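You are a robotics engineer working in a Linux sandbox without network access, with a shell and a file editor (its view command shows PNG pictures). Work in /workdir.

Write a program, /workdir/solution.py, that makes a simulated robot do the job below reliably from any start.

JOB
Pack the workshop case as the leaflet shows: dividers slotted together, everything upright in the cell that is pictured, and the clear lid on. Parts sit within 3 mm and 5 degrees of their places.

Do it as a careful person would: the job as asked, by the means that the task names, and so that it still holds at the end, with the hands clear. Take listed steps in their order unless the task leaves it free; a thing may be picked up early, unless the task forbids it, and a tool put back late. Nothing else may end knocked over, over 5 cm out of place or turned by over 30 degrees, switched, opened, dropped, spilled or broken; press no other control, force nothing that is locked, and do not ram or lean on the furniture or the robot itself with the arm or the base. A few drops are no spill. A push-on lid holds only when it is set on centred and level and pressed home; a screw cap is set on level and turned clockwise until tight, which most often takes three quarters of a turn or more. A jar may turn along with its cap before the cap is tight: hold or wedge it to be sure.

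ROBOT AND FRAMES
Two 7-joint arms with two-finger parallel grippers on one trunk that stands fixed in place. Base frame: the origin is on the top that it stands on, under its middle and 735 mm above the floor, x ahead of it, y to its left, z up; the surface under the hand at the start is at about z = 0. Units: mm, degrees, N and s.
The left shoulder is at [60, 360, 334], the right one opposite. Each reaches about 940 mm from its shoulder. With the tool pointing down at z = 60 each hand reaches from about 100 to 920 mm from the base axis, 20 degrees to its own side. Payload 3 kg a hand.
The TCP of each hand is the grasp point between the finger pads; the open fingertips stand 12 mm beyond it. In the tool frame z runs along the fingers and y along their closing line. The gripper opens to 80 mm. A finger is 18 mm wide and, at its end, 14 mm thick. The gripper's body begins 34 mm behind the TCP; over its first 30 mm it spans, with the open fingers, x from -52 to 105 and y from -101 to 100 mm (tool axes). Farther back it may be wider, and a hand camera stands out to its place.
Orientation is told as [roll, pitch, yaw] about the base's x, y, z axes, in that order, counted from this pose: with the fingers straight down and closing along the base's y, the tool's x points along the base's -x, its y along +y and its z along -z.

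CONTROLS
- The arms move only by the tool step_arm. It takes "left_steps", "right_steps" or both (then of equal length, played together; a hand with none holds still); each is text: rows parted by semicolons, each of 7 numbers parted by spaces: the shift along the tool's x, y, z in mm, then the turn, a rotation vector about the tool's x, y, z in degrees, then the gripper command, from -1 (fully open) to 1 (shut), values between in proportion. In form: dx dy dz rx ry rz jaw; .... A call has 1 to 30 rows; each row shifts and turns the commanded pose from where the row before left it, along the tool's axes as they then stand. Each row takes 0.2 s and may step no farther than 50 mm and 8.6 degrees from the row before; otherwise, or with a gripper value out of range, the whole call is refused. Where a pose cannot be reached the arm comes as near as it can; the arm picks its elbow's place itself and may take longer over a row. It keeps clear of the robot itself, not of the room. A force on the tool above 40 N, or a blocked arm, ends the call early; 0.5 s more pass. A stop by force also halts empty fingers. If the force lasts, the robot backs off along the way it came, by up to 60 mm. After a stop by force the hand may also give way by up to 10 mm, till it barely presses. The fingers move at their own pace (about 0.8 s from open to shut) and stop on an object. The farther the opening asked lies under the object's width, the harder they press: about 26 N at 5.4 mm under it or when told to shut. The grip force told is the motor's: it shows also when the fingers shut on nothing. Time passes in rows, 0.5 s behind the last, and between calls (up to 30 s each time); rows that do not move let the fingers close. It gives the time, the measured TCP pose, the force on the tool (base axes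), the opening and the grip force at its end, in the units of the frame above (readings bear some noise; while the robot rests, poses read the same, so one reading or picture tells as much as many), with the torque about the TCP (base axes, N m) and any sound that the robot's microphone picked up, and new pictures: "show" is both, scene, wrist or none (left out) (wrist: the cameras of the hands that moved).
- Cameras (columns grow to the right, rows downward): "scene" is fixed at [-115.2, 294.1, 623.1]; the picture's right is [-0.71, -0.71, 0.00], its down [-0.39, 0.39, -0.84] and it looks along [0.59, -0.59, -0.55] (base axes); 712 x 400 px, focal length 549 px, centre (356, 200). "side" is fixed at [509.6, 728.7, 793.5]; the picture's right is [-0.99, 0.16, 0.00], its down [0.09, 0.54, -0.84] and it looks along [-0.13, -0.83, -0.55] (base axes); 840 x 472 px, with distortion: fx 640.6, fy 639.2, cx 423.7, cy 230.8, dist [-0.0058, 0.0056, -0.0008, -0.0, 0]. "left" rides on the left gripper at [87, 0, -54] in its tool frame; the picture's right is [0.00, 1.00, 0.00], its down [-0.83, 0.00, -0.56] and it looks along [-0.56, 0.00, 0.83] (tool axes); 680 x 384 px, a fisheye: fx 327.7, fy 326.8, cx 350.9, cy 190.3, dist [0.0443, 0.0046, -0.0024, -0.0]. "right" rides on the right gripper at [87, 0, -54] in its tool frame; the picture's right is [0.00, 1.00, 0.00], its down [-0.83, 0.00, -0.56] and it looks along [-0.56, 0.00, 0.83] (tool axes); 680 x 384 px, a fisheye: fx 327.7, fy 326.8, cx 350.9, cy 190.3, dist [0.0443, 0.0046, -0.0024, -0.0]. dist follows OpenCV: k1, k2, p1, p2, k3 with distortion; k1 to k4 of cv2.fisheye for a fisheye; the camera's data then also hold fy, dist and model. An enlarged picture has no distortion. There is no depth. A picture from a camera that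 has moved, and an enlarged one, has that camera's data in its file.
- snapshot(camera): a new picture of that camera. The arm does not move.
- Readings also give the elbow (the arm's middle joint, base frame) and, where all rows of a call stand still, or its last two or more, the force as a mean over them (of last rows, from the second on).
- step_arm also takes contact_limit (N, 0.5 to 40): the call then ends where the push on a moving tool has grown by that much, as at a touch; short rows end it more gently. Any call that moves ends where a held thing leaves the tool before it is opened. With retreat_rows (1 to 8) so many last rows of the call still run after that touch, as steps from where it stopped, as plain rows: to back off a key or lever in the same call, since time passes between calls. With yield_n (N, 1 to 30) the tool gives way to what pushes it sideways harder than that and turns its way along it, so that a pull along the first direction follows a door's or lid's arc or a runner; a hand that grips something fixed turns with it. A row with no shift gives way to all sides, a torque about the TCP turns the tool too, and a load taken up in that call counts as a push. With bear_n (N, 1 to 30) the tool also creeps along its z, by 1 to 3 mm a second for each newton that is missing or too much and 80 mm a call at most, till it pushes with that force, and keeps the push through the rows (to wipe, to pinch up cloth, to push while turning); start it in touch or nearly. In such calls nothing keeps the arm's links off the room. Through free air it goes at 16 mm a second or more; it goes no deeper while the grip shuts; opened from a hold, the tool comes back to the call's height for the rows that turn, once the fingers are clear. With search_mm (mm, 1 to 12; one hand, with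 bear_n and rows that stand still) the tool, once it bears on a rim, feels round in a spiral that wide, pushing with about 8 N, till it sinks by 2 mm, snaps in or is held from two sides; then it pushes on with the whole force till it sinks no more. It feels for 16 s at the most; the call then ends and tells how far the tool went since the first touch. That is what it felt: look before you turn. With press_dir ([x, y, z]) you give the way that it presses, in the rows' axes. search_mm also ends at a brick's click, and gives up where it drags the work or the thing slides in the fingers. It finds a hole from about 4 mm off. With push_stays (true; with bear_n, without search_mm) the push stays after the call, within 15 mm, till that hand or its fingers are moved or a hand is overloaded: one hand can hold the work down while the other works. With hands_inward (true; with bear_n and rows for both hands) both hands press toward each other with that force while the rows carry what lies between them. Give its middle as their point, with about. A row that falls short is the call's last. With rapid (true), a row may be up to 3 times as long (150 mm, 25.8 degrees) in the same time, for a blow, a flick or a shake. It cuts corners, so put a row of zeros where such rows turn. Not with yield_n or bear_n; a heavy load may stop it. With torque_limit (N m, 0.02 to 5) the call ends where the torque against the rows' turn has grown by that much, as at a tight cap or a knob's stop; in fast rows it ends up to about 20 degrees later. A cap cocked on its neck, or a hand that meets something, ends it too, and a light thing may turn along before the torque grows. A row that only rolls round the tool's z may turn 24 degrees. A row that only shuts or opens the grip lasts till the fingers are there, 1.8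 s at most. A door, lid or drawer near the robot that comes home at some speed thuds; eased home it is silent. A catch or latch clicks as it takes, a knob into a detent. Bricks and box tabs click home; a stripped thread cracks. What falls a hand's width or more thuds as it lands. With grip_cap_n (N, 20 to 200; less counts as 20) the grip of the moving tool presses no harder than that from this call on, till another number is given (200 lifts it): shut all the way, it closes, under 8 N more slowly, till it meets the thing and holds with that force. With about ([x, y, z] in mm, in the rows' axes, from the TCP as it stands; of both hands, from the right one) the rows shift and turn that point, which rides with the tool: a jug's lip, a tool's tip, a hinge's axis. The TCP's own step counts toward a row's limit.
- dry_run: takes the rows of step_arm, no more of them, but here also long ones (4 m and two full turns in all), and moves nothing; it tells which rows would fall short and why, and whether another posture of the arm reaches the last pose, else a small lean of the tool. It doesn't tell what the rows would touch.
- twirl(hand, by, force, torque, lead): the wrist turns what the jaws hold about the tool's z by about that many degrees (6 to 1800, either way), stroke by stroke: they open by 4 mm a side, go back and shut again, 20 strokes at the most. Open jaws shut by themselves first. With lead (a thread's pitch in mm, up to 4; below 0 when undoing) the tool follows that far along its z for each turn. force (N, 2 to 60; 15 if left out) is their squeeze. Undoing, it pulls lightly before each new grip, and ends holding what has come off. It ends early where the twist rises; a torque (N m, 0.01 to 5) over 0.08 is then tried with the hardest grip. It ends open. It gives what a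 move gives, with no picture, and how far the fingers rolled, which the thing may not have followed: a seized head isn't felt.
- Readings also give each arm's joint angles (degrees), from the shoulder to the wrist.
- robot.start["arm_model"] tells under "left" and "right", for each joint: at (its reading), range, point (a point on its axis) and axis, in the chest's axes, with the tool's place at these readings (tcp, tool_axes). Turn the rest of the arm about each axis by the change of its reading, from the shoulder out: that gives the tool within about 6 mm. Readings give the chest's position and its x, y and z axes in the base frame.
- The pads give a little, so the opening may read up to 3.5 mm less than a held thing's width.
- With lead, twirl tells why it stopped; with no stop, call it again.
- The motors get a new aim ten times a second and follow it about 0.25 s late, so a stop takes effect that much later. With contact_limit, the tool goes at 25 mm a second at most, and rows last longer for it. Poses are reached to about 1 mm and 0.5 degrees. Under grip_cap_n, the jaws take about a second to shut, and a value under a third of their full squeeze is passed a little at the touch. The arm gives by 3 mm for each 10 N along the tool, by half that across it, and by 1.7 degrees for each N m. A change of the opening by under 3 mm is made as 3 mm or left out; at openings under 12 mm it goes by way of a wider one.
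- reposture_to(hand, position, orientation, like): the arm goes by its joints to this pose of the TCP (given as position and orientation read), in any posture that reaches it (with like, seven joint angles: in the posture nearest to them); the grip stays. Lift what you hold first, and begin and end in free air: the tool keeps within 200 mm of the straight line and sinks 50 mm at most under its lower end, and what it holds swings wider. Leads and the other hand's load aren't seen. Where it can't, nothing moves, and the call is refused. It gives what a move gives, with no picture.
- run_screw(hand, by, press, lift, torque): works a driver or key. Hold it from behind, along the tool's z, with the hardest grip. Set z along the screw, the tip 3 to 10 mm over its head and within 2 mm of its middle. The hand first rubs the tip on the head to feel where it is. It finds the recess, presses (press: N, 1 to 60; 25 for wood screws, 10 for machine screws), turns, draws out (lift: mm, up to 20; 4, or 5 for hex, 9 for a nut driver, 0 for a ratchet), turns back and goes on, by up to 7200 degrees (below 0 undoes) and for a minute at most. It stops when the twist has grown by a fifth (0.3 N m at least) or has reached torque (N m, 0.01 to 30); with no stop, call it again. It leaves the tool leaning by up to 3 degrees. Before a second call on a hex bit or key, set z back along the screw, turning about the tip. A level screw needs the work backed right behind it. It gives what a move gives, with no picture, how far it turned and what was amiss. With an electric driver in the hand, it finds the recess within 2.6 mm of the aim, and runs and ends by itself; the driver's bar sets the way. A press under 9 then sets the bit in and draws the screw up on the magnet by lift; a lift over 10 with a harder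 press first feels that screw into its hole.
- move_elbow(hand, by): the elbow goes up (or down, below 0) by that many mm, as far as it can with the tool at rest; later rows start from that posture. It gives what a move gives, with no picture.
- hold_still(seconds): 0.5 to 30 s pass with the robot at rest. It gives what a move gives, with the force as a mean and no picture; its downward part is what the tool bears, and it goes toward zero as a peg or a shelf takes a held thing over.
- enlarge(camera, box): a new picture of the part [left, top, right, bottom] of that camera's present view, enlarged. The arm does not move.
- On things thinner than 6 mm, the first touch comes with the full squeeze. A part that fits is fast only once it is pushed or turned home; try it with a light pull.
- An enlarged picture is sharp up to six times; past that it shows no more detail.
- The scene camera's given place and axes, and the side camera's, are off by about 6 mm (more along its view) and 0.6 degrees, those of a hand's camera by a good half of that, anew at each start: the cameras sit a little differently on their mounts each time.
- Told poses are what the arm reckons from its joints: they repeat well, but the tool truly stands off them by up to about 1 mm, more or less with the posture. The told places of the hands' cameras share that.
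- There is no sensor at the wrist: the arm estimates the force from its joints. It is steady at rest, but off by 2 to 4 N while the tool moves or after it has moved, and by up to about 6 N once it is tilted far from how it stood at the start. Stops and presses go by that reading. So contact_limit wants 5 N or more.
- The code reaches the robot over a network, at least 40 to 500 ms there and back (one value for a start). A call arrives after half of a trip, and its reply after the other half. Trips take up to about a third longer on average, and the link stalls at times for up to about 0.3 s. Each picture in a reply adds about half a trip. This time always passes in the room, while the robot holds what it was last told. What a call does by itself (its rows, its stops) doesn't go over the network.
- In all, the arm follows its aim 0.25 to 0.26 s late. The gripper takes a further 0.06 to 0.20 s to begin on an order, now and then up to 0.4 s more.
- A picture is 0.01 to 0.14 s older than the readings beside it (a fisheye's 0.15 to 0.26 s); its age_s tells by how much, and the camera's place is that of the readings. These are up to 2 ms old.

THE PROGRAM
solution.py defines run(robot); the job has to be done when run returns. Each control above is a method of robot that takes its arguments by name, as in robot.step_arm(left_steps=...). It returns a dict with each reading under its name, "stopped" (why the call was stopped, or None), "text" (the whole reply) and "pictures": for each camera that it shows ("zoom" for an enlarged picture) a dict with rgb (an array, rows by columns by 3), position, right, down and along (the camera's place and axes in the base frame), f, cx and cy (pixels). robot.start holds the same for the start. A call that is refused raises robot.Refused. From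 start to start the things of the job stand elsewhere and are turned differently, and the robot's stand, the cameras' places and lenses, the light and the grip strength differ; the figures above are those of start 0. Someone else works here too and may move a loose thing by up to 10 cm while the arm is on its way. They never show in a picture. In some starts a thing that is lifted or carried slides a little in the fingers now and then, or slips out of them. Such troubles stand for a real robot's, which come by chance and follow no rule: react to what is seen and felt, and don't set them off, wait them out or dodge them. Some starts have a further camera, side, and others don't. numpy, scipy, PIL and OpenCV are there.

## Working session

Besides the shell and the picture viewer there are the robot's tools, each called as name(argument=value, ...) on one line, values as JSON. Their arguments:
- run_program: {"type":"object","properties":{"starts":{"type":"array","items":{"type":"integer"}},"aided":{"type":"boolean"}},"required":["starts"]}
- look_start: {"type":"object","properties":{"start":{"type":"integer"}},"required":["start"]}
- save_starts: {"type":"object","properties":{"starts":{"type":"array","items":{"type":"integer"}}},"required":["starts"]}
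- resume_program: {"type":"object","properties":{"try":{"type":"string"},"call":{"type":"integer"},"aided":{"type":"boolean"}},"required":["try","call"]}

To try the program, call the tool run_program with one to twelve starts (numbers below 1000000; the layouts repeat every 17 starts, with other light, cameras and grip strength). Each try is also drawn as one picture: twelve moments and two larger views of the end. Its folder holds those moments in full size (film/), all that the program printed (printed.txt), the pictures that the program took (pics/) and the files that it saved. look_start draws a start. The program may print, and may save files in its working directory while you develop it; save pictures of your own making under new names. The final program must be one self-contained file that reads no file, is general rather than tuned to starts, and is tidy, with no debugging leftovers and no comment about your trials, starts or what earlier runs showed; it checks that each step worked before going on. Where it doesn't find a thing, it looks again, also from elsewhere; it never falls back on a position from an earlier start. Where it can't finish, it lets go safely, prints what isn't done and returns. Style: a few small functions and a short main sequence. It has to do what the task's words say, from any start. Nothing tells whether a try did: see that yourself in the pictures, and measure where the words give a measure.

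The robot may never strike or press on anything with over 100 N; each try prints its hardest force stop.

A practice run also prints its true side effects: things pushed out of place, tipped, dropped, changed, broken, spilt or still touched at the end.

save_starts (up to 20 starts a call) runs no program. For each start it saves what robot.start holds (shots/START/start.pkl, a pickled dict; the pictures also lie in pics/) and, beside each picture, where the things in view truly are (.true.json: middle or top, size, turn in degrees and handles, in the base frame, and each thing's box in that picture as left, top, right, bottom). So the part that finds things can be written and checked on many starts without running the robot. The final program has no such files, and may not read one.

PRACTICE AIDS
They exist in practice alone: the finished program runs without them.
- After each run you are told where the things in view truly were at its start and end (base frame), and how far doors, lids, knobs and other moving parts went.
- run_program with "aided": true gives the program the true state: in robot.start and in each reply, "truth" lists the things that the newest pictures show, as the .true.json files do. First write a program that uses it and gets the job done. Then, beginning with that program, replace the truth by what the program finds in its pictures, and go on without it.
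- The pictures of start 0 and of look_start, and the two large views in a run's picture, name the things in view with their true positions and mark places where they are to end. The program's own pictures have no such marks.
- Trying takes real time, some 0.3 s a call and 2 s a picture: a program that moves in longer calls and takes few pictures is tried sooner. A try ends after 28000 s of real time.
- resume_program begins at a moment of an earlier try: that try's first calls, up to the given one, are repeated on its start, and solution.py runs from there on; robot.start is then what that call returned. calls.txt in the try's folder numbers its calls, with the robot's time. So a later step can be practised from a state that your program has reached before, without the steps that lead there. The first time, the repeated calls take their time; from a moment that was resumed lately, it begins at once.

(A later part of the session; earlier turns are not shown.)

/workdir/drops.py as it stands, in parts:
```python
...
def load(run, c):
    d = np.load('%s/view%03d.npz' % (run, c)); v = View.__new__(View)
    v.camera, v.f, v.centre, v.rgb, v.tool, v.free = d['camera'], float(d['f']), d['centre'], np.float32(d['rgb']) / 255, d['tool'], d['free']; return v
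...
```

run_program(starts=[408,409,410,411,412,413,414,415,416,417,418,419], aided=false)

```text
start 408: the program ran to its end; ended at 625 s after 451 calls; force stops 0; side effects: none; picture: runs/046_start408/film.png
truly, at the start (base frame, mm): workshop case middle [307.0, -370.0, 25.0], turned -90.0 degrees; long divider middle [402.0, -205.0, 22.0], turned 0.0 degrees; short divider middle [457.0, -155.0, 22.0], turned 0.0 degrees; short divider middle [457.0, -105.0, 22.0], turned 0.0 degrees; short divider middle [322.0, -155.0, 22.0], turned 0.0 degrees; pink note cube middle [492.0, -550.0, 31.0], turned -90.0 degrees; yellow note cube middle [327.0, -632.0, 31.0], turned -90.0 degrees; green note cube middle [242.0, -550.0, 31.0], turned -90.0 degrees; blue note cube middle [492.0, -632.0, 31.0], turned -90.0 degrees; pin tub middle [409.0, -632.0, 31.0], turned -90.0 degrees; timer middle [327.0, -550.0, 28.0], turned -90.0 degrees; magnet tub middle [232.0, -102.0, 31.0], turned -90.0 degrees; red sticker roll middle [409.0, -550.0, 19.0], turned -90.0 degrees; green sticker roll middle [242.0, -632.0, 19.0], turned -90.0 degrees; clear lid middle [467.0, -370.0, 37.0], turned -90.0 degrees; green work board middle [367.0, -370.0, 9.0], turned -90.0 degrees
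truly, at the end (base frame, mm): workshop case middle [305.0, -369.0, 25.0], turned -91.0 degrees; long divider middle [305.0, -369.0, 28.0], turned -91.0 degrees; short divider middle [305.0, -369.0, 28.0], turned -1.0 degrees; short divider middle [304.0, -425.0, 28.0], turned -1.0 degrees; short divider middle [306.0, -313.0, 28.0], turned -1.0 degrees; pink note cube middle [335.0, -284.0, 37.0], turned -91.0 degrees; yellow note cube middle [333.0, -341.0, 37.0], turned -91.0 degrees; green note cube middle [332.0, -397.0, 37.0], turned -91.0 degrees; blue note cube middle [332.0, -454.0, 37.0], turned -1.0 degrees; pin tub middle [278.0, -284.0, 37.0], turned -121.0 degrees; timer middle [276.0, -340.0, 34.0], turned -91.0 degrees; magnet tub middle [275.0, -452.0, 37.0], turned -91.0 degrees; red sticker roll middle [277.0, -396.0, 25.0], turned -91.0 degrees; green sticker roll middle [277.0, -396.0, 47.0], turned -124.0 degrees; clear lid middle [305.0, -369.0, 63.0], turned -91.0 degrees; red barrel middle [487.0, 265.0, 55.0], turned -90.0 degrees
The case is packed and its lid is on.

start 409: the program ran to its end; ended at 822 s after 539 calls; force stops 0; side effects: none; picture: runs/046_start409/film.png
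truly, at the start (base frame, mm): workshop case middle [250.0, -363.0, 25.0], turned -89.0 degrees; long divider middle [343.0, -197.0, 22.0], turned 1.0 degrees; short divider middle [397.0, -146.0, 22.0], turned 1.0 degrees; short divider middle [396.0, -96.0, 22.0], turned 1.0 degrees; short divider middle [262.0, -148.0, 22.0], turned 1.0 degrees; pink note cube middle [437.0, -541.0, 31.0], turned -89.0 degrees; yellow note cube middle [273.0, -625.0, 31.0], turned -89.0 degrees; green note cube middle [187.0, -544.0, 31.0], turned -89.0 degrees; blue note cube middle [438.0, -623.0, 31.0], turned -89.0 degrees; pin tub middle [355.0, -624.0, 31.0], turned -89.0 degrees; timer middle [272.0, -543.0, 28.0], turned -89.0 degrees; magnet tub middle [171.0, -96.0, 31.0], turned -89.0 degrees; red sticker roll middle [354.0, -542.0, 19.0], turned -89.0 degrees; green sticker roll middle [188.0, -626.0, 19.0], turned -89.0 degrees; clear lid middle [410.0, -361.0, 37.0], turned -89.0 degrees; blue ink cartridge middle [487.0, 15.0, 60.0], turned -90.0 degrees
truly, at the end (base frame, mm): workshop case middle [268.0, -368.0, 25.0], turned -88.0 degrees; long divider middle [268.0, -368.0, 28.0], turned -88.0 degrees; short divider middle [267.0, -312.0, 28.0], turned 2.0 degrees; short divider middle [270.0, -424.0, 28.0], turned 2.0 degrees; short divider middle [269.0, -368.0, 28.0], turned 2.0 degrees; pink note cube middle [294.0, -283.0, 37.0], turned -88.0 degrees; yellow note cube middle [295.0, -339.0, 37.0], turned -178.0 degrees; green note cube middle [298.0, -395.0, 37.0], turned -88.0 degrees; blue note cube middle [299.0, -451.0, 37.0], turned 92.0 degrees; pin tub middle [237.0, -285.0, 37.0], turned -118.0 degrees; timer middle [239.0, -340.0, 34.0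], turned -88.0 degrees; magnet tub middle [243.0, -453.0, 37.0], turned -88.0 degrees; red sticker roll middle [242.0, -397.0, 25.0], turned -88.0 degrees; green sticker roll middle [241.0, -397.0, 47.0], turned -79.0 degrees; clear lid middle [268.0, -368.0, 63.0], turned -88.0 degrees; red barrel middle [487.0, 265.0, 55.0], turned -90.0 degrees
the case has been moved
the green roll has left the hand
The case is packed and its lid is on.

start 410: the program ran to its end; ended at 741 s after 512 calls; force stops 0; side effects: none; picture: runs/046_start410/film.png
truly, at the start (base frame, mm): workshop case middle [287.0, -369.0, 25.0], turned -89.0 degrees; long divider middle [379.0, -203.0, 22.0], turned 1.0 degrees; short divider middle [433.0, -152.0, 22.0], turned 1.0 degrees; short divider middle [432.0, -102.0, 22.0], turned 1.0 degrees; short divider middle [298.0, -154.0, 22.0], turned 1.0 degrees; pink note cube middle [475.0, -546.0, 31.0], turned -89.0 degrees; yellow note cube middle [312.0, -631.0, 31.0], turned -89.0 degrees; green note cube middle [225.0, -550.0, 31.0], turned -89.0 degrees; blue note cube middle [477.0, -628.0, 31.0], turned -89.0 degrees; pin tub middle [394.0, -629.0, 31.0], turned -89.0 degrees; timer middle [310.0, -549.0, 28.0], turned -89.0 degrees; magnet tub middle [207.0, -103.0, 31.0], turned -89.0 degrees; red sticker roll middle [392.0, -547.0, 19.0], turned -89.0 degrees; green sticker roll middle [227.0, -632.0, 19.0], turned -89.0 degrees; clear lid middle [447.0, -366.0, 37.0], turned -89.0 degrees; blue ink cartridge middle [487.0, 15.0, 60.0], turned -90.0 degrees
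truly, at the end (base frame, mm): workshop case middle [286.0, -372.0, 25.0], turned -90.0 degrees; long divider middle [286.0, -373.0, 28.0], turned -90.0 degrees; short divider middle [286.0, -316.0, 28.0], turned 0.0 degrees; short divider middle [286.0, -428.0, 28.0], turned 0.0 degrees; short divider middle [286.0, -372.0, 28.0], turned 0.0 degrees; pink note cube middle [314.0, -288.0, 37.0], turned -90.0 degrees; yellow note cube middle [314.0, -344.0, 37.0], turned 180.0 degrees; green note cube middle [313.0, -401.0, 37.0], turned -90.0 degrees; blue note cube middle [314.0, -457.0, 37.0], turned 90.0 degrees; pin tub middle [257.0, -287.0, 37.0], turned -119.0 degrees; timer middle [257.0, -345.0, 34.0], turned -90.0 degrees; magnet tub middle [257.0, -456.0, 37.0], turned -92.0 degrees; red sticker roll middle [257.0, -401.0, 25.0], turned -89.0 degrees; green sticker roll middle [258.0, -399.0, 47.0], turned -91.0 degrees; clear lid middle [285.0, -372.0, 63.0], turned -90.0 degrees; red barrel middle [487.0, 265.0, 55.0], turned -90.0 degrees
the yellow cube has left the hand
The case is packed and its lid is on.

start 411: the program ran to its end; ended at 712 s after 453 calls; force stops 0; side effects: none; picture: runs/046_start411/film.png
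truly, at the start (base frame, mm): workshop case middle [298.0, -374.0, 25.0], turned -88.0 degrees; long divider middle [389.0, -207.0, 22.0], turned 2.0 degrees; short divider middle [442.0, -155.0, 22.0], turned 2.0 degrees; short divider middle [441.0, -105.0, 22.0], turned 2.0 degrees; short divider middle [307.0, -159.0, 22.0], turned 2.0 degrees; pink note cube middle [488.0, -549.0, 31.0], turned -88.0 degrees; yellow note cube middle [326.0, -636.0, 31.0], turned -88.0 degrees; green note cube middle [238.0, -556.0, 31.0], turned -88.0 degrees; blue note cube middle [490.0, -631.0, 31.0], turned -88.0 degrees; pin tub middle [407.0, -633.0, 31.0], turned -88.0 degrees; timer middle [323.0, -554.0, 28.0], turned -88.0 degrees; magnet tub middle [216.0, -109.0, 31.0], turned -88.0 degrees; red sticker roll middle [405.0, -551.0, 19.0], turned -88.0 degrees; green sticker roll middle [241.0, -638.0, 19.0], turned -88.0 degrees; clear lid middle [458.0, -370.0, 37.0], turned -88.0 degrees; blue ink cartridge middle [487.0, 15.0, 60.0], turned -90.0 degrees
truly, at the end (base frame, mm): workshop case middle [298.0, -375.0, 25.0], turned -88.0 degrees; long divider middle [298.0, -375.0, 28.0], turned -88.0 degrees; short divider middle [299.0, -375.0, 28.0], turned 2.0 degrees; short divider middle [301.0, -431.0, 28.0], turned 2.0 degrees; short divider middle [297.0, -319.0, 28.0], turned 2.0 degrees; pink note cube middle [324.0, -290.0, 37.0], turned -88.0 degrees; yellow note cube middle [325.0, -346.0, 37.0], turned -178.0 degrees; green note cube middle [327.0, -401.0, 37.0], turned -88.0 degrees; blue note cube middle [329.0, -459.0, 37.0], turned 4.0 degrees; pin tub middle [267.0, -292.0, 37.0], turned -131.0 degrees; timer middle [269.0, -348.0, 34.0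], turned -88.0 degrees; magnet tub middle [272.0, -460.0, 37.0], turned -86.0 degrees; red sticker roll middle [272.0, -404.0, 25.0], turned -86.0 degrees; green sticker roll middle [272.0, -404.0, 47.0], turned -119.0 degrees; clear lid middle [298.0, -375.0, 63.0], turned -88.0 degrees; red barrel middle [487.0, 265.0, 55.0], turned -90.0 degrees
The case is packed and its lid is on.

start 412: the program ran to its end; ended at 716 s after 465 calls; force stops 0; side effects: none; picture: runs/046_start412/film.png
truly, at the start (base frame, mm): workshop case middle [263.0, -375.0, 25.0], turned -88.0 degrees; long divider middle [353.0, -207.0, 22.0], turned 2.0 degrees; short divider middle [407.0, -156.0, 22.0], turned 2.0 degrees; short divider middle [406.0, -106.0, 22.0], turned 2.0 degrees; short divider middle [272.0, -160.0, 22.0], turned 2.0 degrees; pink note cube middle [453.0, -550.0, 31.0], turned -88.0 degrees; yellow note cube middle [291.0, -636.0, 31.0], turned -88.0 degrees; green note cube middle [204.0, -557.0, 31.0], turned -88.0 degrees; blue note cube middle [456.0, -631.0, 31.0], turned -88.0 degrees; pin tub middle [373.0, -634.0, 31.0], turned -88.0 degrees; timer middle [289.0, -554.0, 28.0], turned -88.0 degrees; magnet tub middle [181.0, -109.0, 31.0], turned -88.0 degrees; red sticker roll middle [370.0, -552.0, 19.0], turned -88.0 degrees; green sticker roll middle [206.0, -639.0, 19.0], turned -88.0 degrees; clear lid middle [423.0, -370.0, 37.0], turned -88.0 degrees; blue ink cartridge middle [487.0, 15.0, 60.0], turned -90.0 degrees
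truly, at the end (base frame, mm): workshop case middle [284.0, -376.0, 25.0], turned -88.0 degrees; long divider middle [284.0, -376.0, 28.0], turned -88.0 degrees; short divider middle [284.0, -376.0, 28.0], turned 2.0 degrees; short divider middle [286.0, -432.0, 28.0], turned 2.0 degrees; short divider middle [283.0, -320.0, 28.0], turned 2.0 degrees; pink note cube middle [309.0, -292.0, 37.0], turned -89.0 degrees; yellow note cube middle [312.0, -347.0, 37.0], turned -178.0 degrees; green note cube middle [312.0, -403.0, 37.0], turned -88.0 degrees; blue note cube middle [315.0, -460.0, 37.0], turned 92.0 degrees; pin tub middle [254.0, -293.0, 37.0], turned -132.0 degrees; timer middle [255.0, -349.0, 34.0], turned -89.0 degrees; magnet tub middle [259.0, -462.0, 37.0], turned -91.0 degrees; red sticker roll middle [257.0, -406.0, 25.0], turned -87.0 degrees; green sticker roll middle [257.0, -405.0, 47.0], turned -103.0 degrees; clear lid middle [285.0, -376.0, 63.0], turned -88.0 degrees; red barrel middle [487.0, 265.0, 55.0], turned -90.0 degrees
The case is packed and its lid is on.

start 413: the program ran to its end; ended at 739 s after 497 calls; force stops 0; side effects: none; picture: runs/046_start413/film.png
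truly, at the start (base frame, mm): workshop case middle [290.0, -374.0, 25.0], turned -89.0 degrees; long divider middle [382.0, -208.0, 22.0], turned 1.0 degrees; short divider middle [436.0, -157.0, 22.0], turned 1.0 degrees; short divider middle [435.0, -107.0, 22.0], turned 1.0 degrees; short divider middle [301.0, -159.0, 22.0], turned 1.0 degrees; pink note cube middle [478.0, -551.0, 31.0], turned -89.0 degrees; yellow note cube middle [315.0, -636.0, 31.0], turned -89.0 degrees; green note cube middle [228.0, -556.0, 31.0], turned -89.0 degrees; blue note cube middle [480.0, -633.0, 31.0], turned -89.0 degrees; pin tub middle [397.0, -635.0, 31.0], turned -89.0 degrees; timer middle [313.0, -554.0, 28.0], turned -89.0 degrees; magnet tub middle [210.0, -108.0, 31.0], turned -89.0 degrees; red sticker roll middle [395.0, -553.0, 19.0], turned -89.0 degrees; green sticker roll middle [230.0, -638.0, 19.0], turned -89.0 degrees; clear lid middle [450.0, -372.0, 37.0], turned -89.0 degrees; blue ink cartridge middle [487.0, 15.0, 60.0], turned -90.0 degrees
truly, at the end (base frame, mm): workshop case middle [288.0, -375.0, 25.0], turned -89.0 degrees; long divider middle [288.0, -375.0, 28.0], turned -89.0 degrees; short divider middle [288.0, -319.0, 28.0], turned 1.0 degrees; short divider middle [289.0, -374.0, 28.0], turned 1.0 degrees; short divider middle [289.0, -431.0, 28.0], turned 1.0 degrees; pink note cube middle [315.0, -290.0, 37.0], turned -89.0 degrees; yellow note cube middle [316.0, -346.0, 37.0], turned -179.0 degrees; green note cube middle [316.0, -402.0, 37.0], turned -89.0 degrees; blue note cube middle [318.0, -458.0, 37.0], turned 91.0 degrees; pin tub middle [259.0, -290.0, 37.0], turned -118.0 degrees; timer middle [260.0, -347.0,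 34.0], turned -89.0 degrees; magnet tub middle [261.0, -459.0, 37.0], turned -73.0 degrees; red sticker roll middle [262.0, -403.0, 25.0], turned -88.0 degrees; green sticker roll middle [261.0, -404.0, 47.0], turned -106.0 degrees; clear lid middle [288.0, -374.0, 63.0], turned -89.0 degrees; red barrel middle [487.0, 265.0, 55.0], turned -90.0 degrees
the right arm did not get where it should: stopped in row 2 (right hand): the held thing left the tool; the commanded pose is now the measured one
the pink cube has left the hand
The case is packed and its lid is on.

start 414: the program ran to its end; ended at 705 s after 494 calls; force stops 0; side effects: none; picture: runs/046_start414/film.png
truly, at the start (base frame, mm): workshop case middle [307.0, -370.0, 25.0], turned -90.0 degrees; long divider middle [402.0, -205.0, 22.0], turned 0.0 degrees; short divider middle [457.0, -155.0, 22.0], turned 0.0 degrees; short divider middle [457.0, -105.0, 22.0], turned 0.0 degrees; short divider middle [322.0, -155.0, 22.0], turned 0.0 degrees; pink note cube middle [492.0, -550.0, 31.0], turned -90.0 degrees; yellow note cube middle [327.0, -632.0, 31.0], turned -90.0 degrees; green note cube middle [242.0, -550.0, 31.0], turned -90.0 degrees; blue note cube middle [492.0, -632.0, 31.0], turned -90.0 degrees; pin tub middle [409.0, -632.0, 31.0], turned -90.0 degrees; timer middle [327.0, -550.0, 28.0], turned -90.0 degrees; magnet tub middle [232.0, -102.0, 31.0], turned -90.0 degrees; red sticker roll middle [409.0, -550.0, 19.0], turned -90.0 degrees; green sticker roll middle [242.0, -632.0, 19.0], turned -90.0 degrees; clear lid middle [467.0, -370.0, 37.0], turned -90.0 degrees; blue ink cartridge middle [487.0, 15.0, 60.0], turned -90.0 degrees
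truly, at the end (base frame, mm): workshop case middle [305.0, -370.0, 25.0], turned -91.0 degrees; long divider middle [305.0, -370.0, 28.0], turned -91.0 degrees; short divider middle [306.0, -314.0, 28.0], turned -1.0 degrees; short divider middle [306.0, -370.0, 28.0], turned -1.0 degrees; short divider middle [305.0, -426.0, 28.0], turned -1.0 degrees; pink note cube middle [334.0, -286.0, 37.0], turned -90.0 degrees; yellow note cube middle [334.0, -342.0, 37.0], turned -91.0 degrees; green note cube middle [333.0, -398.0, 37.0], turned -91.0 degrees; blue note cube middle [332.0, -455.0, 37.0], turned -1.0 degrees; pin tub middle [278.0, -285.0, 37.0], turned -151.0 degrees; timer middle [277.0, -341.0, 34.0], turned -91.0 degrees; magnet tub middle [275.0, -453.0, 37.0], turned -85.0 degrees; red sticker roll middle [278.0, -397.0, 25.0], turned -91.0 degrees; green sticker roll middle [277.0, -398.0, 47.0], turned -118.0 degrees; clear lid middle [305.0, -369.0, 63.0], turned -91.0 degrees; red barrel middle [487.0, 265.0, 55.0], turned -90.0 degrees
the yellow cube has left the hand
The case is packed and its lid is on.

start 415: the program ran to its end; ended at 678 s after 465 calls; force stops 0; side effects: none; picture: runs/046_start415/film.png
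truly, at the start (base frame, mm): workshop case middle [307.0, -370.0, 25.0], turned -90.0 degrees; long divider middle [402.0, -205.0, 22.0], turned 0.0 degrees; short divider middle [457.0, -155.0, 22.0], turned 0.0 degrees; short divider middle [457.0, -105.0, 22.0], turned 0.0 degrees; short divider middle [322.0, -155.0, 22.0], turned 0.0 degrees; pink note cube middle [492.0, -550.0, 31.0], turned -90.0 degrees; yellow note cube middle [327.0, -632.0, 31.0], turned -90.0 degrees; green note cube middle [242.0, -550.0, 31.0], turned -90.0 degrees; blue note cube middle [492.0, -632.0, 31.0], turned -90.0 degrees; pin tub middle [409.0, -632.0, 31.0], turned -90.0 degrees; timer middle [327.0, -550.0, 28.0], turned -90.0 degrees; magnet tub middle [232.0, -102.0, 31.0], turned -90.0 degrees; red sticker roll middle [409.0, -550.0, 19.0], turned -90.0 degrees; green sticker roll middle [242.0, -632.0, 19.0], turned -90.0 degrees; clear lid middle [467.0, -370.0, 37.0], turned -90.0 degrees; blue ink cartridge middle [487.0, 15.0, 60.0], turned -90.0 degrees
truly, at the end (base frame, mm): workshop case middle [305.0, -370.0, 25.0], turned -90.0 degrees; long divider middle [305.0, -370.0, 28.0], turned -90.0 degrees; short divider middle [305.0, -314.0, 28.0], turned 0.0 degrees; short divider middle [306.0, -426.0, 28.0], turned 0.0 degrees; short divider middle [305.0, -370.0, 28.0], turned 0.0 degrees; pink note cube middle [332.0, -286.0, 37.0], turned -90.0 degrees; yellow note cube middle [332.0, -342.0, 37.0], turned -180.0 degrees; green note cube middle [334.0, -398.0, 37.0], turned -90.0 degrees; blue note cube middle [333.0, -454.0, 37.0], turned 1.0 degrees; pin tub middle [276.0, -286.0, 37.0], turned -135.0 degrees; timer middle [276.0, -342.0, 34.0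], turned -90.0 degrees; magnet tub middle [279.0, -455.0, 37.0], turned -85.0 degrees; red sticker roll middle [278.0, -400.0, 25.0], turned -90.0 degrees; green sticker roll middle [279.0, -398.0, 47.0], turned -117.0 degrees; clear lid middle [305.0, -370.0, 63.0], turned -90.0 degrees; red barrel middle [487.0, 265.0, 55.0], turned -90.0 degrees
the yellow cube is not where it was looked for
The case is packed and its lid is on.

start 416: the program ran to its end; ended at 730 s after 539 calls; force stops 0; side effects: none; picture: runs/046_start416/film.png
truly, at the start (base frame, mm): workshop case middle [307.0, -370.0, 25.0], turned -90.0 degrees; long divider middle [402.0, -205.0, 22.0], turned 0.0 degrees; short divider middle [457.0, -155.0, 22.0], turned 0.0 degrees; short divider middle [457.0, -105.0, 22.0], turned 0.0 degrees; short divider middle [322.0, -155.0, 22.0], turned 0.0 degrees; pink note cube middle [492.0, -550.0, 31.0], turned -90.0 degrees; yellow note cube middle [327.0, -632.0, 31.0], turned -90.0 degrees; green note cube middle [242.0, -550.0, 31.0], turned -90.0 degrees; blue note cube middle [492.0, -632.0, 31.0], turned -90.0 degrees; pin tub middle [409.0, -632.0, 31.0], turned -90.0 degrees; timer middle [327.0, -550.0, 28.0], turned -90.0 degrees; magnet tub middle [232.0, -102.0, 31.0], turned -90.0 degrees; red sticker roll middle [409.0, -550.0, 19.0], turned -90.0 degrees; green sticker roll middle [242.0, -632.0, 19.0], turned -90.0 degrees; clear lid middle [467.0, -370.0, 37.0], turned -90.0 degrees; blue ink cartridge middle [487.0, 15.0, 60.0], turned -90.0 degrees
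truly, at the end (base frame, mm): workshop case middle [304.0, -370.0, 25.0], turned -91.0 degrees; long divider middle [304.0, -370.0, 28.0], turned -91.0 degrees; short divider middle [305.0, -314.0, 28.0], turned 0.0 degrees; short divider middle [304.0, -426.0, 28.0], turned -1.0 degrees; short divider middle [304.0, -370.0, 28.0], turned -1.0 degrees; pink note cube middle [332.0, -286.0, 37.0], turned -91.0 degrees; yellow note cube middle [332.0, -341.0, 37.0], turned -91.0 degrees; green note cube middle [332.0, -398.0, 37.0], turned -91.0 degrees; blue note cube middle [330.0, -454.0, 37.0], turned -2.0 degrees; pin tub middle [277.0, -285.0, 37.0], turned -121.0 degrees; timer middle [276.0, -341.0, 34.0], turned -91.0 degrees; magnet tub middle [274.0, -454.0, 37.0], turned -93.0 degrees; red sticker roll middle [274.0, -399.0, 25.0], turned -95.0 degrees; green sticker roll middle [276.0, -397.0, 47.0], turned -116.0 degrees; clear lid middle [303.0, -369.0, 63.0], turned -91.0 degrees; red barrel middle [487.0, 265.0, 55.0], turned -90.0 degrees
the blue cube does not go in
The case is packed and its lid is on.

start 417: the program ran to its end; ended at 693 s after 449 calls; force stops 0; side effects: none; picture: runs/046_start417/film.png
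truly, at the start (base frame, mm): workshop case middle [307.0, -370.0, 25.0], turned -90.0 degrees; long divider middle [402.0, -205.0, 22.0], turned 0.0 degrees; short divider middle [457.0, -155.0, 22.0], turned 0.0 degrees; short divider middle [457.0, -105.0, 22.0], turned 0.0 degrees; short divider middle [322.0, -155.0, 22.0], turned 0.0 degrees; pink note cube middle [492.0, -550.0, 31.0], turned -90.0 degrees; yellow note cube middle [327.0, -632.0, 31.0], turned -90.0 degrees; green note cube middle [242.0, -550.0, 31.0], turned -90.0 degrees; blue note cube middle [492.0, -632.0, 31.0], turned -90.0 degrees; pin tub middle [409.0, -632.0, 31.0], turned -90.0 degrees; timer middle [327.0, -550.0, 28.0], turned -90.0 degrees; magnet tub middle [232.0, -102.0, 31.0], turned -90.0 degrees; red sticker roll middle [409.0, -550.0, 19.0], turned -90.0 degrees; green sticker roll middle [242.0, -632.0, 19.0], turned -90.0 degrees; clear lid middle [467.0, -370.0, 37.0], turned -90.0 degrees; blue ink cartridge middle [487.0, 15.0, 60.0], turned -90.0 degrees
truly, at the end (base frame, mm): workshop case middle [306.0, -371.0, 25.0], turned -90.0 degrees; long divider middle [306.0, -371.0, 28.0], turned -90.0 degrees; short divider middle [306.0, -371.0, 28.0], turned 0.0 degrees; short divider middle [306.0, -427.0, 28.0], turned 0.0 degrees; short divider middle [306.0, -315.0, 28.0], turned 0.0 degrees; pink note cube middle [334.0, -287.0, 37.0], turned -90.0 degrees; yellow note cube middle [335.0, -343.0, 37.0], turned -90.0 degrees; green note cube middle [335.0, -399.0, 37.0], turned -91.0 degrees; blue note cube middle [333.0, -455.0, 37.0], turned 1.0 degrees; pin tub middle [278.0, -287.0, 37.0], turned -120.0 degrees; timer middle [277.0, -343.0, 34.0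], turned -90.0 degrees; magnet tub middle [277.0, -454.0, 37.0], turned -93.0 degrees; red sticker roll middle [276.0, -400.0, 25.0], turned -90.0 degrees; green sticker roll middle [279.0, -399.0, 47.0], turned -123.0 degrees; clear lid middle [306.0, -371.0, 63.0], turned -90.0 degrees; red barrel middle [487.0, 265.0, 55.0], turned -90.0 degrees
The case is packed and its lid is on.

start 418: the program ran to its end; ended at 733 s after 478 calls; force stops 0; side effects: none; picture: runs/046_start418/film.png
truly, at the start (base frame, mm): workshop case middle [307.0, -370.0, 25.0], turned -90.0 degrees; long divider middle [402.0, -205.0, 22.0], turned 0.0 degrees; short divider middle [457.0, -155.0, 22.0], turned 0.0 degrees; short divider middle [457.0, -105.0, 22.0], turned 0.0 degrees; short divider middle [322.0, -155.0, 22.0], turned 0.0 degrees; pink note cube middle [492.0, -550.0, 31.0], turned -90.0 degrees; yellow note cube middle [327.0, -632.0, 31.0], turned -90.0 degrees; green note cube middle [242.0, -550.0, 31.0], turned -90.0 degrees; blue note cube middle [492.0, -632.0, 31.0], turned -90.0 degrees; pin tub middle [409.0, -632.0, 31.0], turned -90.0 degrees; timer middle [327.0, -550.0, 28.0], turned -90.0 degrees; magnet tub middle [232.0, -102.0, 31.0], turned -90.0 degrees; red sticker roll middle [409.0, -550.0, 19.0], turned -90.0 degrees; green sticker roll middle [242.0, -632.0, 19.0], turned -90.0 degrees; clear lid middle [467.0, -370.0, 37.0], turned -90.0 degrees; blue ink cartridge middle [487.0, 15.0, 60.0], turned -90.0 degrees
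truly, at the end (base frame, mm): workshop case middle [305.0, -371.0, 25.0], turned -90.0 degrees; long divider middle [305.0, -371.0, 28.0], turned -90.0 degrees; short divider middle [305.0, -315.0, 28.0], turned 0.0 degrees; short divider middle [305.0, -371.0, 28.0], turned 0.0 degrees; short divider middle [305.0, -427.0, 28.0], turned 0.0 degrees; pink note cube middle [333.0, -286.0, 37.0], turned -90.0 degrees; yellow note cube middle [333.0, -342.0, 37.0], turned -90.0 degrees; green note cube middle [333.0, -399.0, 37.0], turned 0.0 degrees; blue note cube middle [333.0, -455.0, 37.0], turned -1.0 degrees; pin tub middle [277.0, -286.0, 37.0], turned -135.0 degrees; timer middle [276.0, -342.0, 34.0], turned -91.0 degrees; magnet tub middle [276.0, -455.0, 37.0], turned -89.0 degrees; red sticker roll middle [275.0, -398.0, 25.0], turned -91.0 degrees; green sticker roll middle [276.0, -399.0, 47.0], turned -123.0 degrees; clear lid middle [305.0, -370.0, 63.0], turned -90.0 degrees; red barrel middle [487.0, 265.0, 55.0], turned -90.0 degrees
the green cube is not where it was looked for
The case is packed and its lid is on.

start 419: the program ran to its end; ended at 769 s after 468 calls; force stops 0; side effects: none; picture: runs/046_start419/film.png
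truly, at the start (base frame, mm): workshop case middle [307.0, -370.0, 25.0], turned -90.0 degrees; long divider middle [402.0, -205.0, 22.0], turned 0.0 degrees; short divider middle [457.0, -155.0, 22.0], turned 0.0 degrees; short divider middle [457.0, -105.0, 22.0], turned 0.0 degrees; short divider middle [322.0, -155.0, 22.0], turned 0.0 degrees; pink note cube middle [492.0, -550.0, 31.0], turned -90.0 degrees; yellow note cube middle [327.0, -632.0, 31.0], turned -90.0 degrees; green note cube middle [242.0, -550.0, 31.0], turned -90.0 degrees; blue note cube middle [492.0, -632.0, 31.0], turned -90.0 degrees; pin tub middle [409.0, -632.0, 31.0], turned -90.0 degrees; timer middle [327.0, -550.0, 28.0], turned -90.0 degrees; magnet tub middle [232.0, -102.0, 31.0], turned -90.0 degrees; red sticker roll middle [409.0, -550.0, 19.0], turned -90.0 degrees; green sticker roll middle [242.0, -632.0, 19.0], turned -90.0 degrees; clear lid middle [467.0, -370.0, 37.0], turned -90.0 degrees; blue ink cartridge middle [487.0, 15.0, 60.0], turned -90.0 degrees
truly, at the end (base frame, mm): workshop case middle [306.0, -370.0, 25.0], turned -90.0 degrees; long divider middle [306.0, -370.0, 28.0], turned -90.0 degrees; short divider middle [306.0, -370.0, 28.0], turned 0.0 degrees; short divider middle [306.0, -426.0, 28.0], turned 0.0 degrees; short divider middle [306.0, -314.0, 28.0], turned 0.0 degrees; pink note cube middle [334.0, -286.0, 37.0], turned -90.0 degrees; yellow note cube middle [335.0, -342.0, 37.0], turned -90.0 degrees; green note cube middle [334.0, -398.0, 37.0], turned -90.0 degrees; blue note cube middle [335.0, -454.0, 37.0], turned 0.0 degrees; pin tub middle [278.0, -286.0, 37.0], turned -165.0 degrees; timer middle [277.0, -342.0, 34.0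], turned -90.0 degrees; magnet tub middle [277.0, -454.0, 37.0], turned -88.0 degrees; red sticker roll middle [278.0, -398.0, 25.0], turned -90.0 degrees; green sticker roll middle [279.0, -397.0, 47.0], turned -106.0 degrees; clear lid middle [306.0, -370.0, 63.0], turned -90.0 degrees; red barrel middle [487.0, 265.0, 55.0], turned -90.0 degrees
the pink cube is not where it was looked for
The case is packed and its lid is on.
```

```bash
cd /workdir && cmp solution.py v/final_046.py && echo same && cat > v/end046.py <<'E'
import numpy as np
# case x y yaw | pink yellow green blue pin timer magnet red greenroll | lid   (true values told after run 046)
D = {
408: (305,-369,-91, 335,-284,333,-341,332,-397,332,-454,278,-284,276,-340,275,-452,277,-396,277,-396,305,-369),
409: (268,-368,-88, 294,-283,295,-339,298,-395,299,-451,237,-285,239,-340,243,-453,242,-397,241,-397,268,-368),
410: (286,-372,-90, 314,-288,314,-344,313,-401,314,-457,257,-287,257,-345,257,-456,257,-401,258,-399,285,-372),
411: (298,-375,-88, 324,-290,325,-346,327,-401,329,-459,267,-292,269,-348,272,-460,272,-404,272,-404,298,-375),
412: (284,-376,-88, 309,-292,312,-347,312,-403,315,-460,254,-293,255,-349,259,-462,257,-406,257,-405,285,-376),
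413: (288,-375,-89, 315,-290,316,-346,316,-402,318,-458,259,-290,260,-347,261,-459,262,-403,261,-404,288,-374),
414: (305,-370,-91, 334,-286,334,-342,333,-398,332,-455,278,-285,277,-341,275,-453,278,-397,277,-398,305,-369),
415: (305,-370,-90, 332,-286,332,-342,334,-398,333,-454,276,-286,276,-342,279,-455,278,-400,279,-398,305,-370),
416: (304,-370,-91, 332,-286,332,-341,332,-398,330,-454,277,-285,276,-341,274,-454,274,-399,276,-397,303,-369),
417: (306,-371,-90, 334,-287,335,-343,335,-399,333,-455,278,-287,277,-343,277,-454,276,-400,279,-399,306,-371),
418: (305,-371,-90, 333,-286,333,-342,333,-399,333,-455,277,-286,276,-342,276,-455,275,-398,276,-399,305,-370),
419: (306,-370,-90, 334,-286,335,-342,334,-398,335,-454,278,-286,277,-342,277,-454,278,-398,279,-397,306,-370)}
N = 'pink yellow green blue pin timer magnet red groll lid'.split()
P = np.array([(-84,28),(-28,28),(28,28),(84,28),(-84,-28),(-28,-28),(84,-28),(28,-28),(28,-28),(0,0)])
print('start', *['%6s' % n for n in N])
for s, d in D.items():
    a = np.radians(d[2]); R = np.array([[np.cos(a), np.sin(a)], [-np.sin(a), np.cos(a)]])
    e = (np.reshape(d[3:], (-1, 2)) - d[:2]) @ R.T - P
    print(s, ' ', *['%6.1f' % v for v in np.hypot(*e.T)])
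E
python3 v/end046.py
```

```text
same
start   pink yellow  green   blue    pin  timer magnet    red  groll    lid
408      1.6    0.7    0.7    0.7    0.7    1.6    0.7    0.7    0.7    0.0
409      1.0    0.0    1.0    0.1    0.1    1.0    0.1    1.0    0.0    0.0
410      0.0    0.0    1.4    1.0    1.4    1.4    1.0    1.4    1.0    1.0
411      1.0    0.0    1.0    1.0    0.1    0.0    1.0    1.0    1.0    0.0
412      0.9    1.0    1.0    1.0    0.9    0.0    1.1    1.0    0.0    1.0
413      0.7    0.7    0.7    0.7    1.6    0.7    0.7    1.6    0.7    1.0
414      0.7    0.7    0.7    0.7    0.7    0.7    0.7    1.6    0.7    1.0
415      1.0    1.0    1.0    0.0    1.0    1.0    2.2    2.2    2.0    0.0
416      1.5    1.6    0.7    0.7    0.7    0.7    0.7    2.1    0.7    1.4
417      0.0    1.0    1.0    1.0    0.0    1.0    1.4    2.2    1.0    0.0
418      1.0    1.0    0.0    0.0    1.0    1.4    1.0    2.2    1.0    1.0
419      0.0    1.0    0.0    1.0    0.0    1.0    1.0    0.0    1.4    0.0
```

View /workdir/runs/046_start413/film.png

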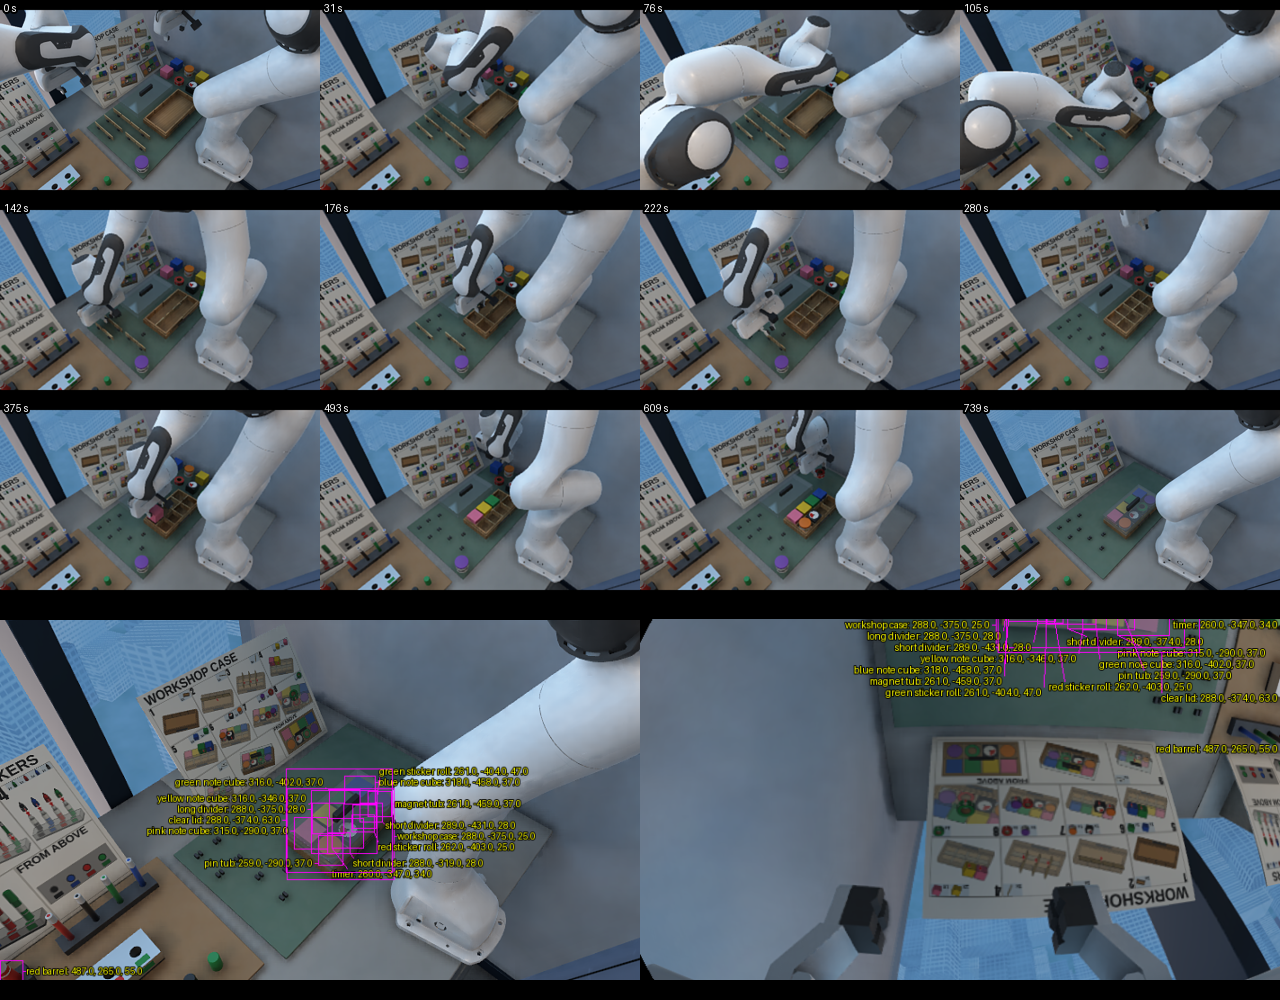

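```bash
cd /workdir && ls runs/046_start409/pics | grep -c png; ls runs/046_start409/pics | grep png | head -100 | tr '\n' ' '; echo; ls v/*.png | head -50; python3 - <<'E'
import json,glob
f=sorted(glob.glob('shots/0/**/*.true.json',recursive=True))
print(f)
d=json.load(open(f[0]))
t=d['things'] if isinstance(d,dict) else d
print({k:v for k,v in d.items() if k!='things'} if isinstance(d,dict) else '')
for x in t:
    if 'cube' in x['name'] or 'timer' in x['name'] or 'tub' in x['name']: print(x)
E
grep -il "leaflet" runs/00*/printed.txt | head
```

```text
121
000_left.png 000_right.png 000_scene.png 000_side.png 007_zoom.png 011_zoom.png 015_zoom.png 019_zoom.png 022_zoom.png 026_zoom.png 030_zoom.png 034_zoom.png 040_zoom.png 046_zoom.png 050_zoom.png 054_zoom.png 058_zoom.png 070_zoom.png 072_zoom.png 075_zoom.png 078_zoom.png 091_zoom.png 098_zoom.png 109_zoom.png 111_zoom.png 115_zoom.png 117_zoom.png 129_zoom.png 131_zoom.png 137_zoom.png 140_zoom.png 143_zoom.png 148_zoom.png 150_zoom.png 153_zoom.png 155_zoom.png 167_zoom.png 171_zoom.png 182_zoom.png 184_zoom.png 187_zoom.png 189_zoom.png 201_zoom.png 204_zoom.png 215_zoom.png 217_zoom.png 221_zoom.png 223_zoom.png 235_zoom.png 238_zoom.png 249_zoom.png 251_zoom.png 254_zoom.png 256_zoom.png 264_zoom.png 270_zoom.png 286_zoom.png 297_zoom.png 299_zoom.png 302_zoom.png 304_zoom.png 311_zoom.png 314_zoom.png 325_zoom.png 327_zoom.png 330_zoom.png 332_zoom.png 339_zoom.png 343_zoom.png 353_zoom.png 355_zoom.png 358_zoom.png 360_zoom.png 368_zoom.png 371_zoom.png 382_zoom.png 384_zoom.png 387_zoom.png 389_zoom.png 396_zoom.png 399_zoom.png 410_zoom.png 412_zoom.png 415_zoom.png 417_zoom.png 424_zoom.png 427_zoom.png 438_zoom.png 440_zoom.png 443_zoom.png 445_zoom.png 452_zoom.png 455_zoom.png 466_zoom.png 468_zoom.png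 471_zoom.png 473_zoom.png 480_zoom.png 483_zoom.png 498_zoom.png 
v/a.png
v/a029.png
v/a030.png
v/a29.png
v/a30.png
v/all_right.png
v/all_scene.png
v/anear.png
v/awide.png
v/b.png
v/c.png
v/d.png
['shots/0/pics/000_left.true.json', 'shots/0/pics/000_right.true.json', 'shots/0/pics/000_scene.true.json', 'shots/0/pics/000_side.true.json']
{'time_s': 0.0}
{'name': 'pink note cube', 'centre': [492.0, -550.0, 31.0], 'size': [50.0, 50.0, 46.0], 'yaw': -90.0, 'tilt': 0, 'foot_top_z': [8.0, 54.0], 'box': [-31, 12, 9, 68]}
{'name': 'yellow note cube', 'centre': [327.0, -632.0, 31.0], 'size': [50.0, 50.0, 46.0], 'yaw': -90.0, 'tilt': 0, 'foot_top_z': [8.0, 54.0]}
{'name': 'green note cube', 'centre': [242.0, -550.0, 31.0], 'size': [50.0, 50.0, 46.0], 'yaw': -90.0, 'tilt': 0, 'foot_top_z': [8.0, 54.0]}
{'name': 'blue note cube', 'centre': [492.0, -632.0, 31.0], 'size': [50.0, 50.0, 46.0], 'yaw': -90.0, 'tilt': 0, 'foot_top_z': [8.0, 54.0]}
{'name': 'pin tub', 'centre': [409.0, -632.0, 31.0], 'size': [50.0, 50.0, 45.0], 'yaw': -90.0, 'tilt': 0, 'foot_top_z': [8.0, 53.0]}
{'name': 'timer', 'centre': [327.0, -550.0, 28.0], 'size': [50.0, 50.0, 40.0], 'yaw': -90.0, 'tilt': 0, 'foot_top_z': [8.0, 48.0]}
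{'name': 'magnet tub', 'centre': [232.0, -102.0, 31.0], 'size': [50.0, 50.0, 45.0], 'yaw': -90.0, 'tilt': 0, 'foot_top_z': [8.0, 53.0]}
```

```bash
cd /workdir && python3 - <<'E'
import cv2, numpy as np, glob
fs=[f'runs/046_start409/pics/{n:03d}_zoom.png' for n in (235,264,297,339,424,445)]+sorted(glob.glob('runs/046_start409/pics/*_zoom.png'))[-9:-8]+sorted(glob.glob('runs/046_start409/pics/*_zoom.png'))[-1:]
ims=[]
for f in fs:
    im=cv2.imread(f); s=min(480/im.shape[1],480/im.shape[0]); im=cv2.resize(im,None,fx=s,fy=s,interpolation=cv2.INTER_AREA)
    c=np.zeros((480,480,3),np.uint8); c[:im.shape[0],:im.shape[1]]=np.clip(im*1.4,0,255); ims.append(c)
cv2.imwrite('v/a.png',np.vstack([np.hstack(ims[:4]),np.hstack(ims[4:])]))
E
ls runs/00[1-3]*/ | head -40; ls runs/001*/pics runs/002*/pics | grep png | head -40
```

```text
runs/002_start1/:
pics

runs/003_start0/:
calls.txt
film
film.png
pics
printed.txt
solution.py
000_left.png
000_right.png
000_scene.png
000_side.pngls: cannot access 'runs/001*/pics': No such file or directory
```

View /workdir/v/a.png

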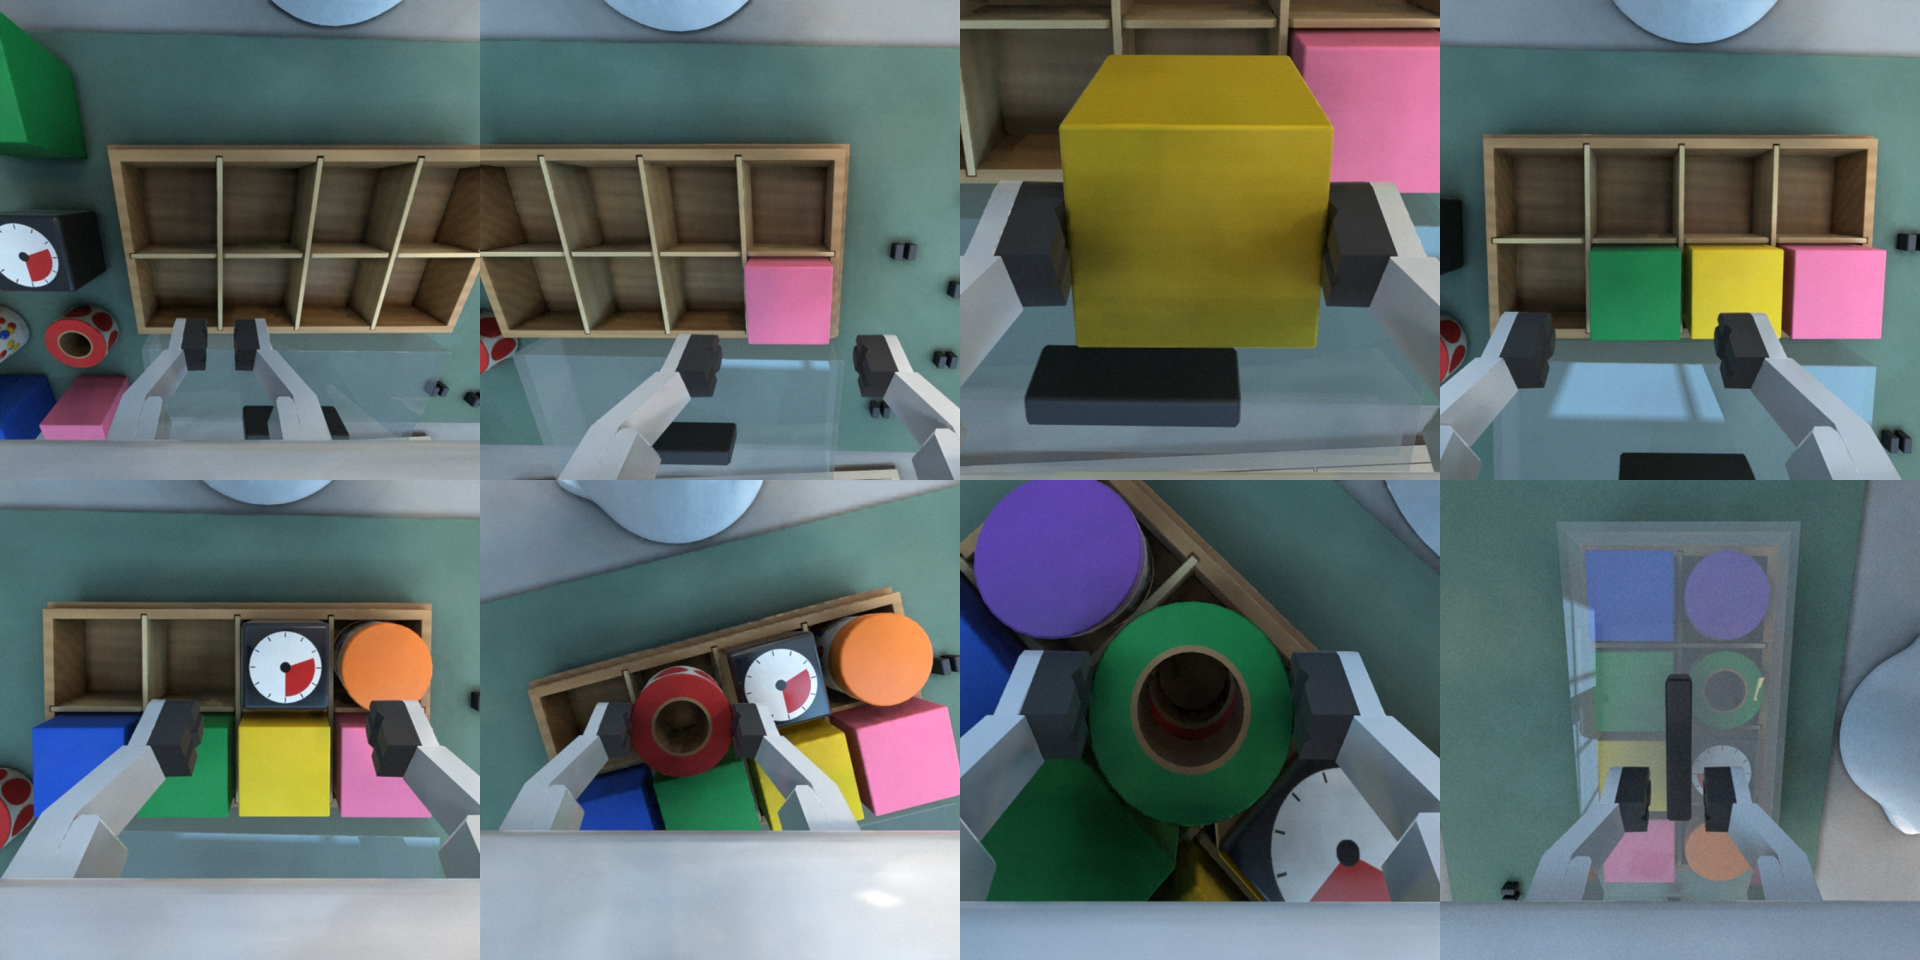

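```bash
cd /workdir && head -c 900 runs/046_start410/calls.txt; echo; echo ----; for s in 409 410 413 414 416; do echo "== $s"; cat runs/046_start$s/printed.txt | cut -c1-200; grep -n -i "left the tool\|thud\|leant\|blocked\|passed its limit" runs/046_start$s/calls.txt | cut -c1-220; done; ls runs/046_start410 runs/046_start410/film; ls runs/046_start410/pics | sed -n 1,14p
```

```text
1 0.8 s step_arm
2 1.6 s step_arm
3 5.5 s step_arm
4 7.7 s step_arm
5 8.8 s hold_still
6 8.9 s enlarge
7 19.6 s step_arm
8 20.7 s hold_still
9 20.8 s enlarge
10 24.1 s step_arm
11 25.2 s hold_still
12 25.2 s enlarge
13 29.8 s step_arm
14 30.8 s hold_still
15 30.9 s enlarge
16 34.2 s step_arm
17 35.3 s hold_still
18 35.4 s enlarge
19 37.6 s step_arm
20 38.7 s hold_still
21 38.8 s enlarge
22 41.0 s step_arm
23 42.1 s hold_still
24 42.1 s enlarge
25 63.7 s step_arm
26 68.4 s step_arm
27 69.2 s step_arm
28 70.3 s hold_still
29 70.4 s enlarge
30 74.4 s step_arm
31 75.5 s hold_still
32 75.6 s enlarge
33 79.5 s step_arm
34 80.5 s hold_still
35 80.6 s enlarge
36 85.2 s step_arm
37 86.3 s hold_still
38 86.4 s enlarge
39 87.2 s step_arm
40 89.4 s step_arm
41 91.8 s step_arm
42 92.8 s step_arm
43 93.8 s hold_still
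44 95.0 s step_arm
45 99.2 s step_arm
46 99.9 s step_arm
47 101.0 s hold_still
48 101
----
== 409
the case has been moved
the green roll has left the hand
The case is packed and its lid is on.
== 410
the yellow cube has left the hand
The case is packed and its lid is on.
== 413
the right arm did not get where it should: stopped in row 2 (right hand): the held thing left the tool; the commanded pose is now the measured one
the pink cube has left the hand
The case is packed and its lid is on.
== 414
the yellow cube has left the hand
The case is packed and its lid is on.
== 416
the blue cube does not go in
The case is packed and its lid is on.
runs/046_start410:
calls.txt
film
film.png
pics
printed.txt
solution.py

runs/046_start410/film:
00_0s.png
01_31s.png
02_74s.png
03_112s.png
04_142s.png
05_177s.png
06_225s.png
07_281s.png
08_350s.png
09_506s.png
10_623s.png
11_741s.png
000_left.json
000_left.png
000_right.json
000_right.png
000_scene.json
000_scene.png
000_side.json
000_side.png
007_zoom.json
007_zoom.png
011_zoom.json
011_zoom.png
015_zoom.json
015_zoom.png
```

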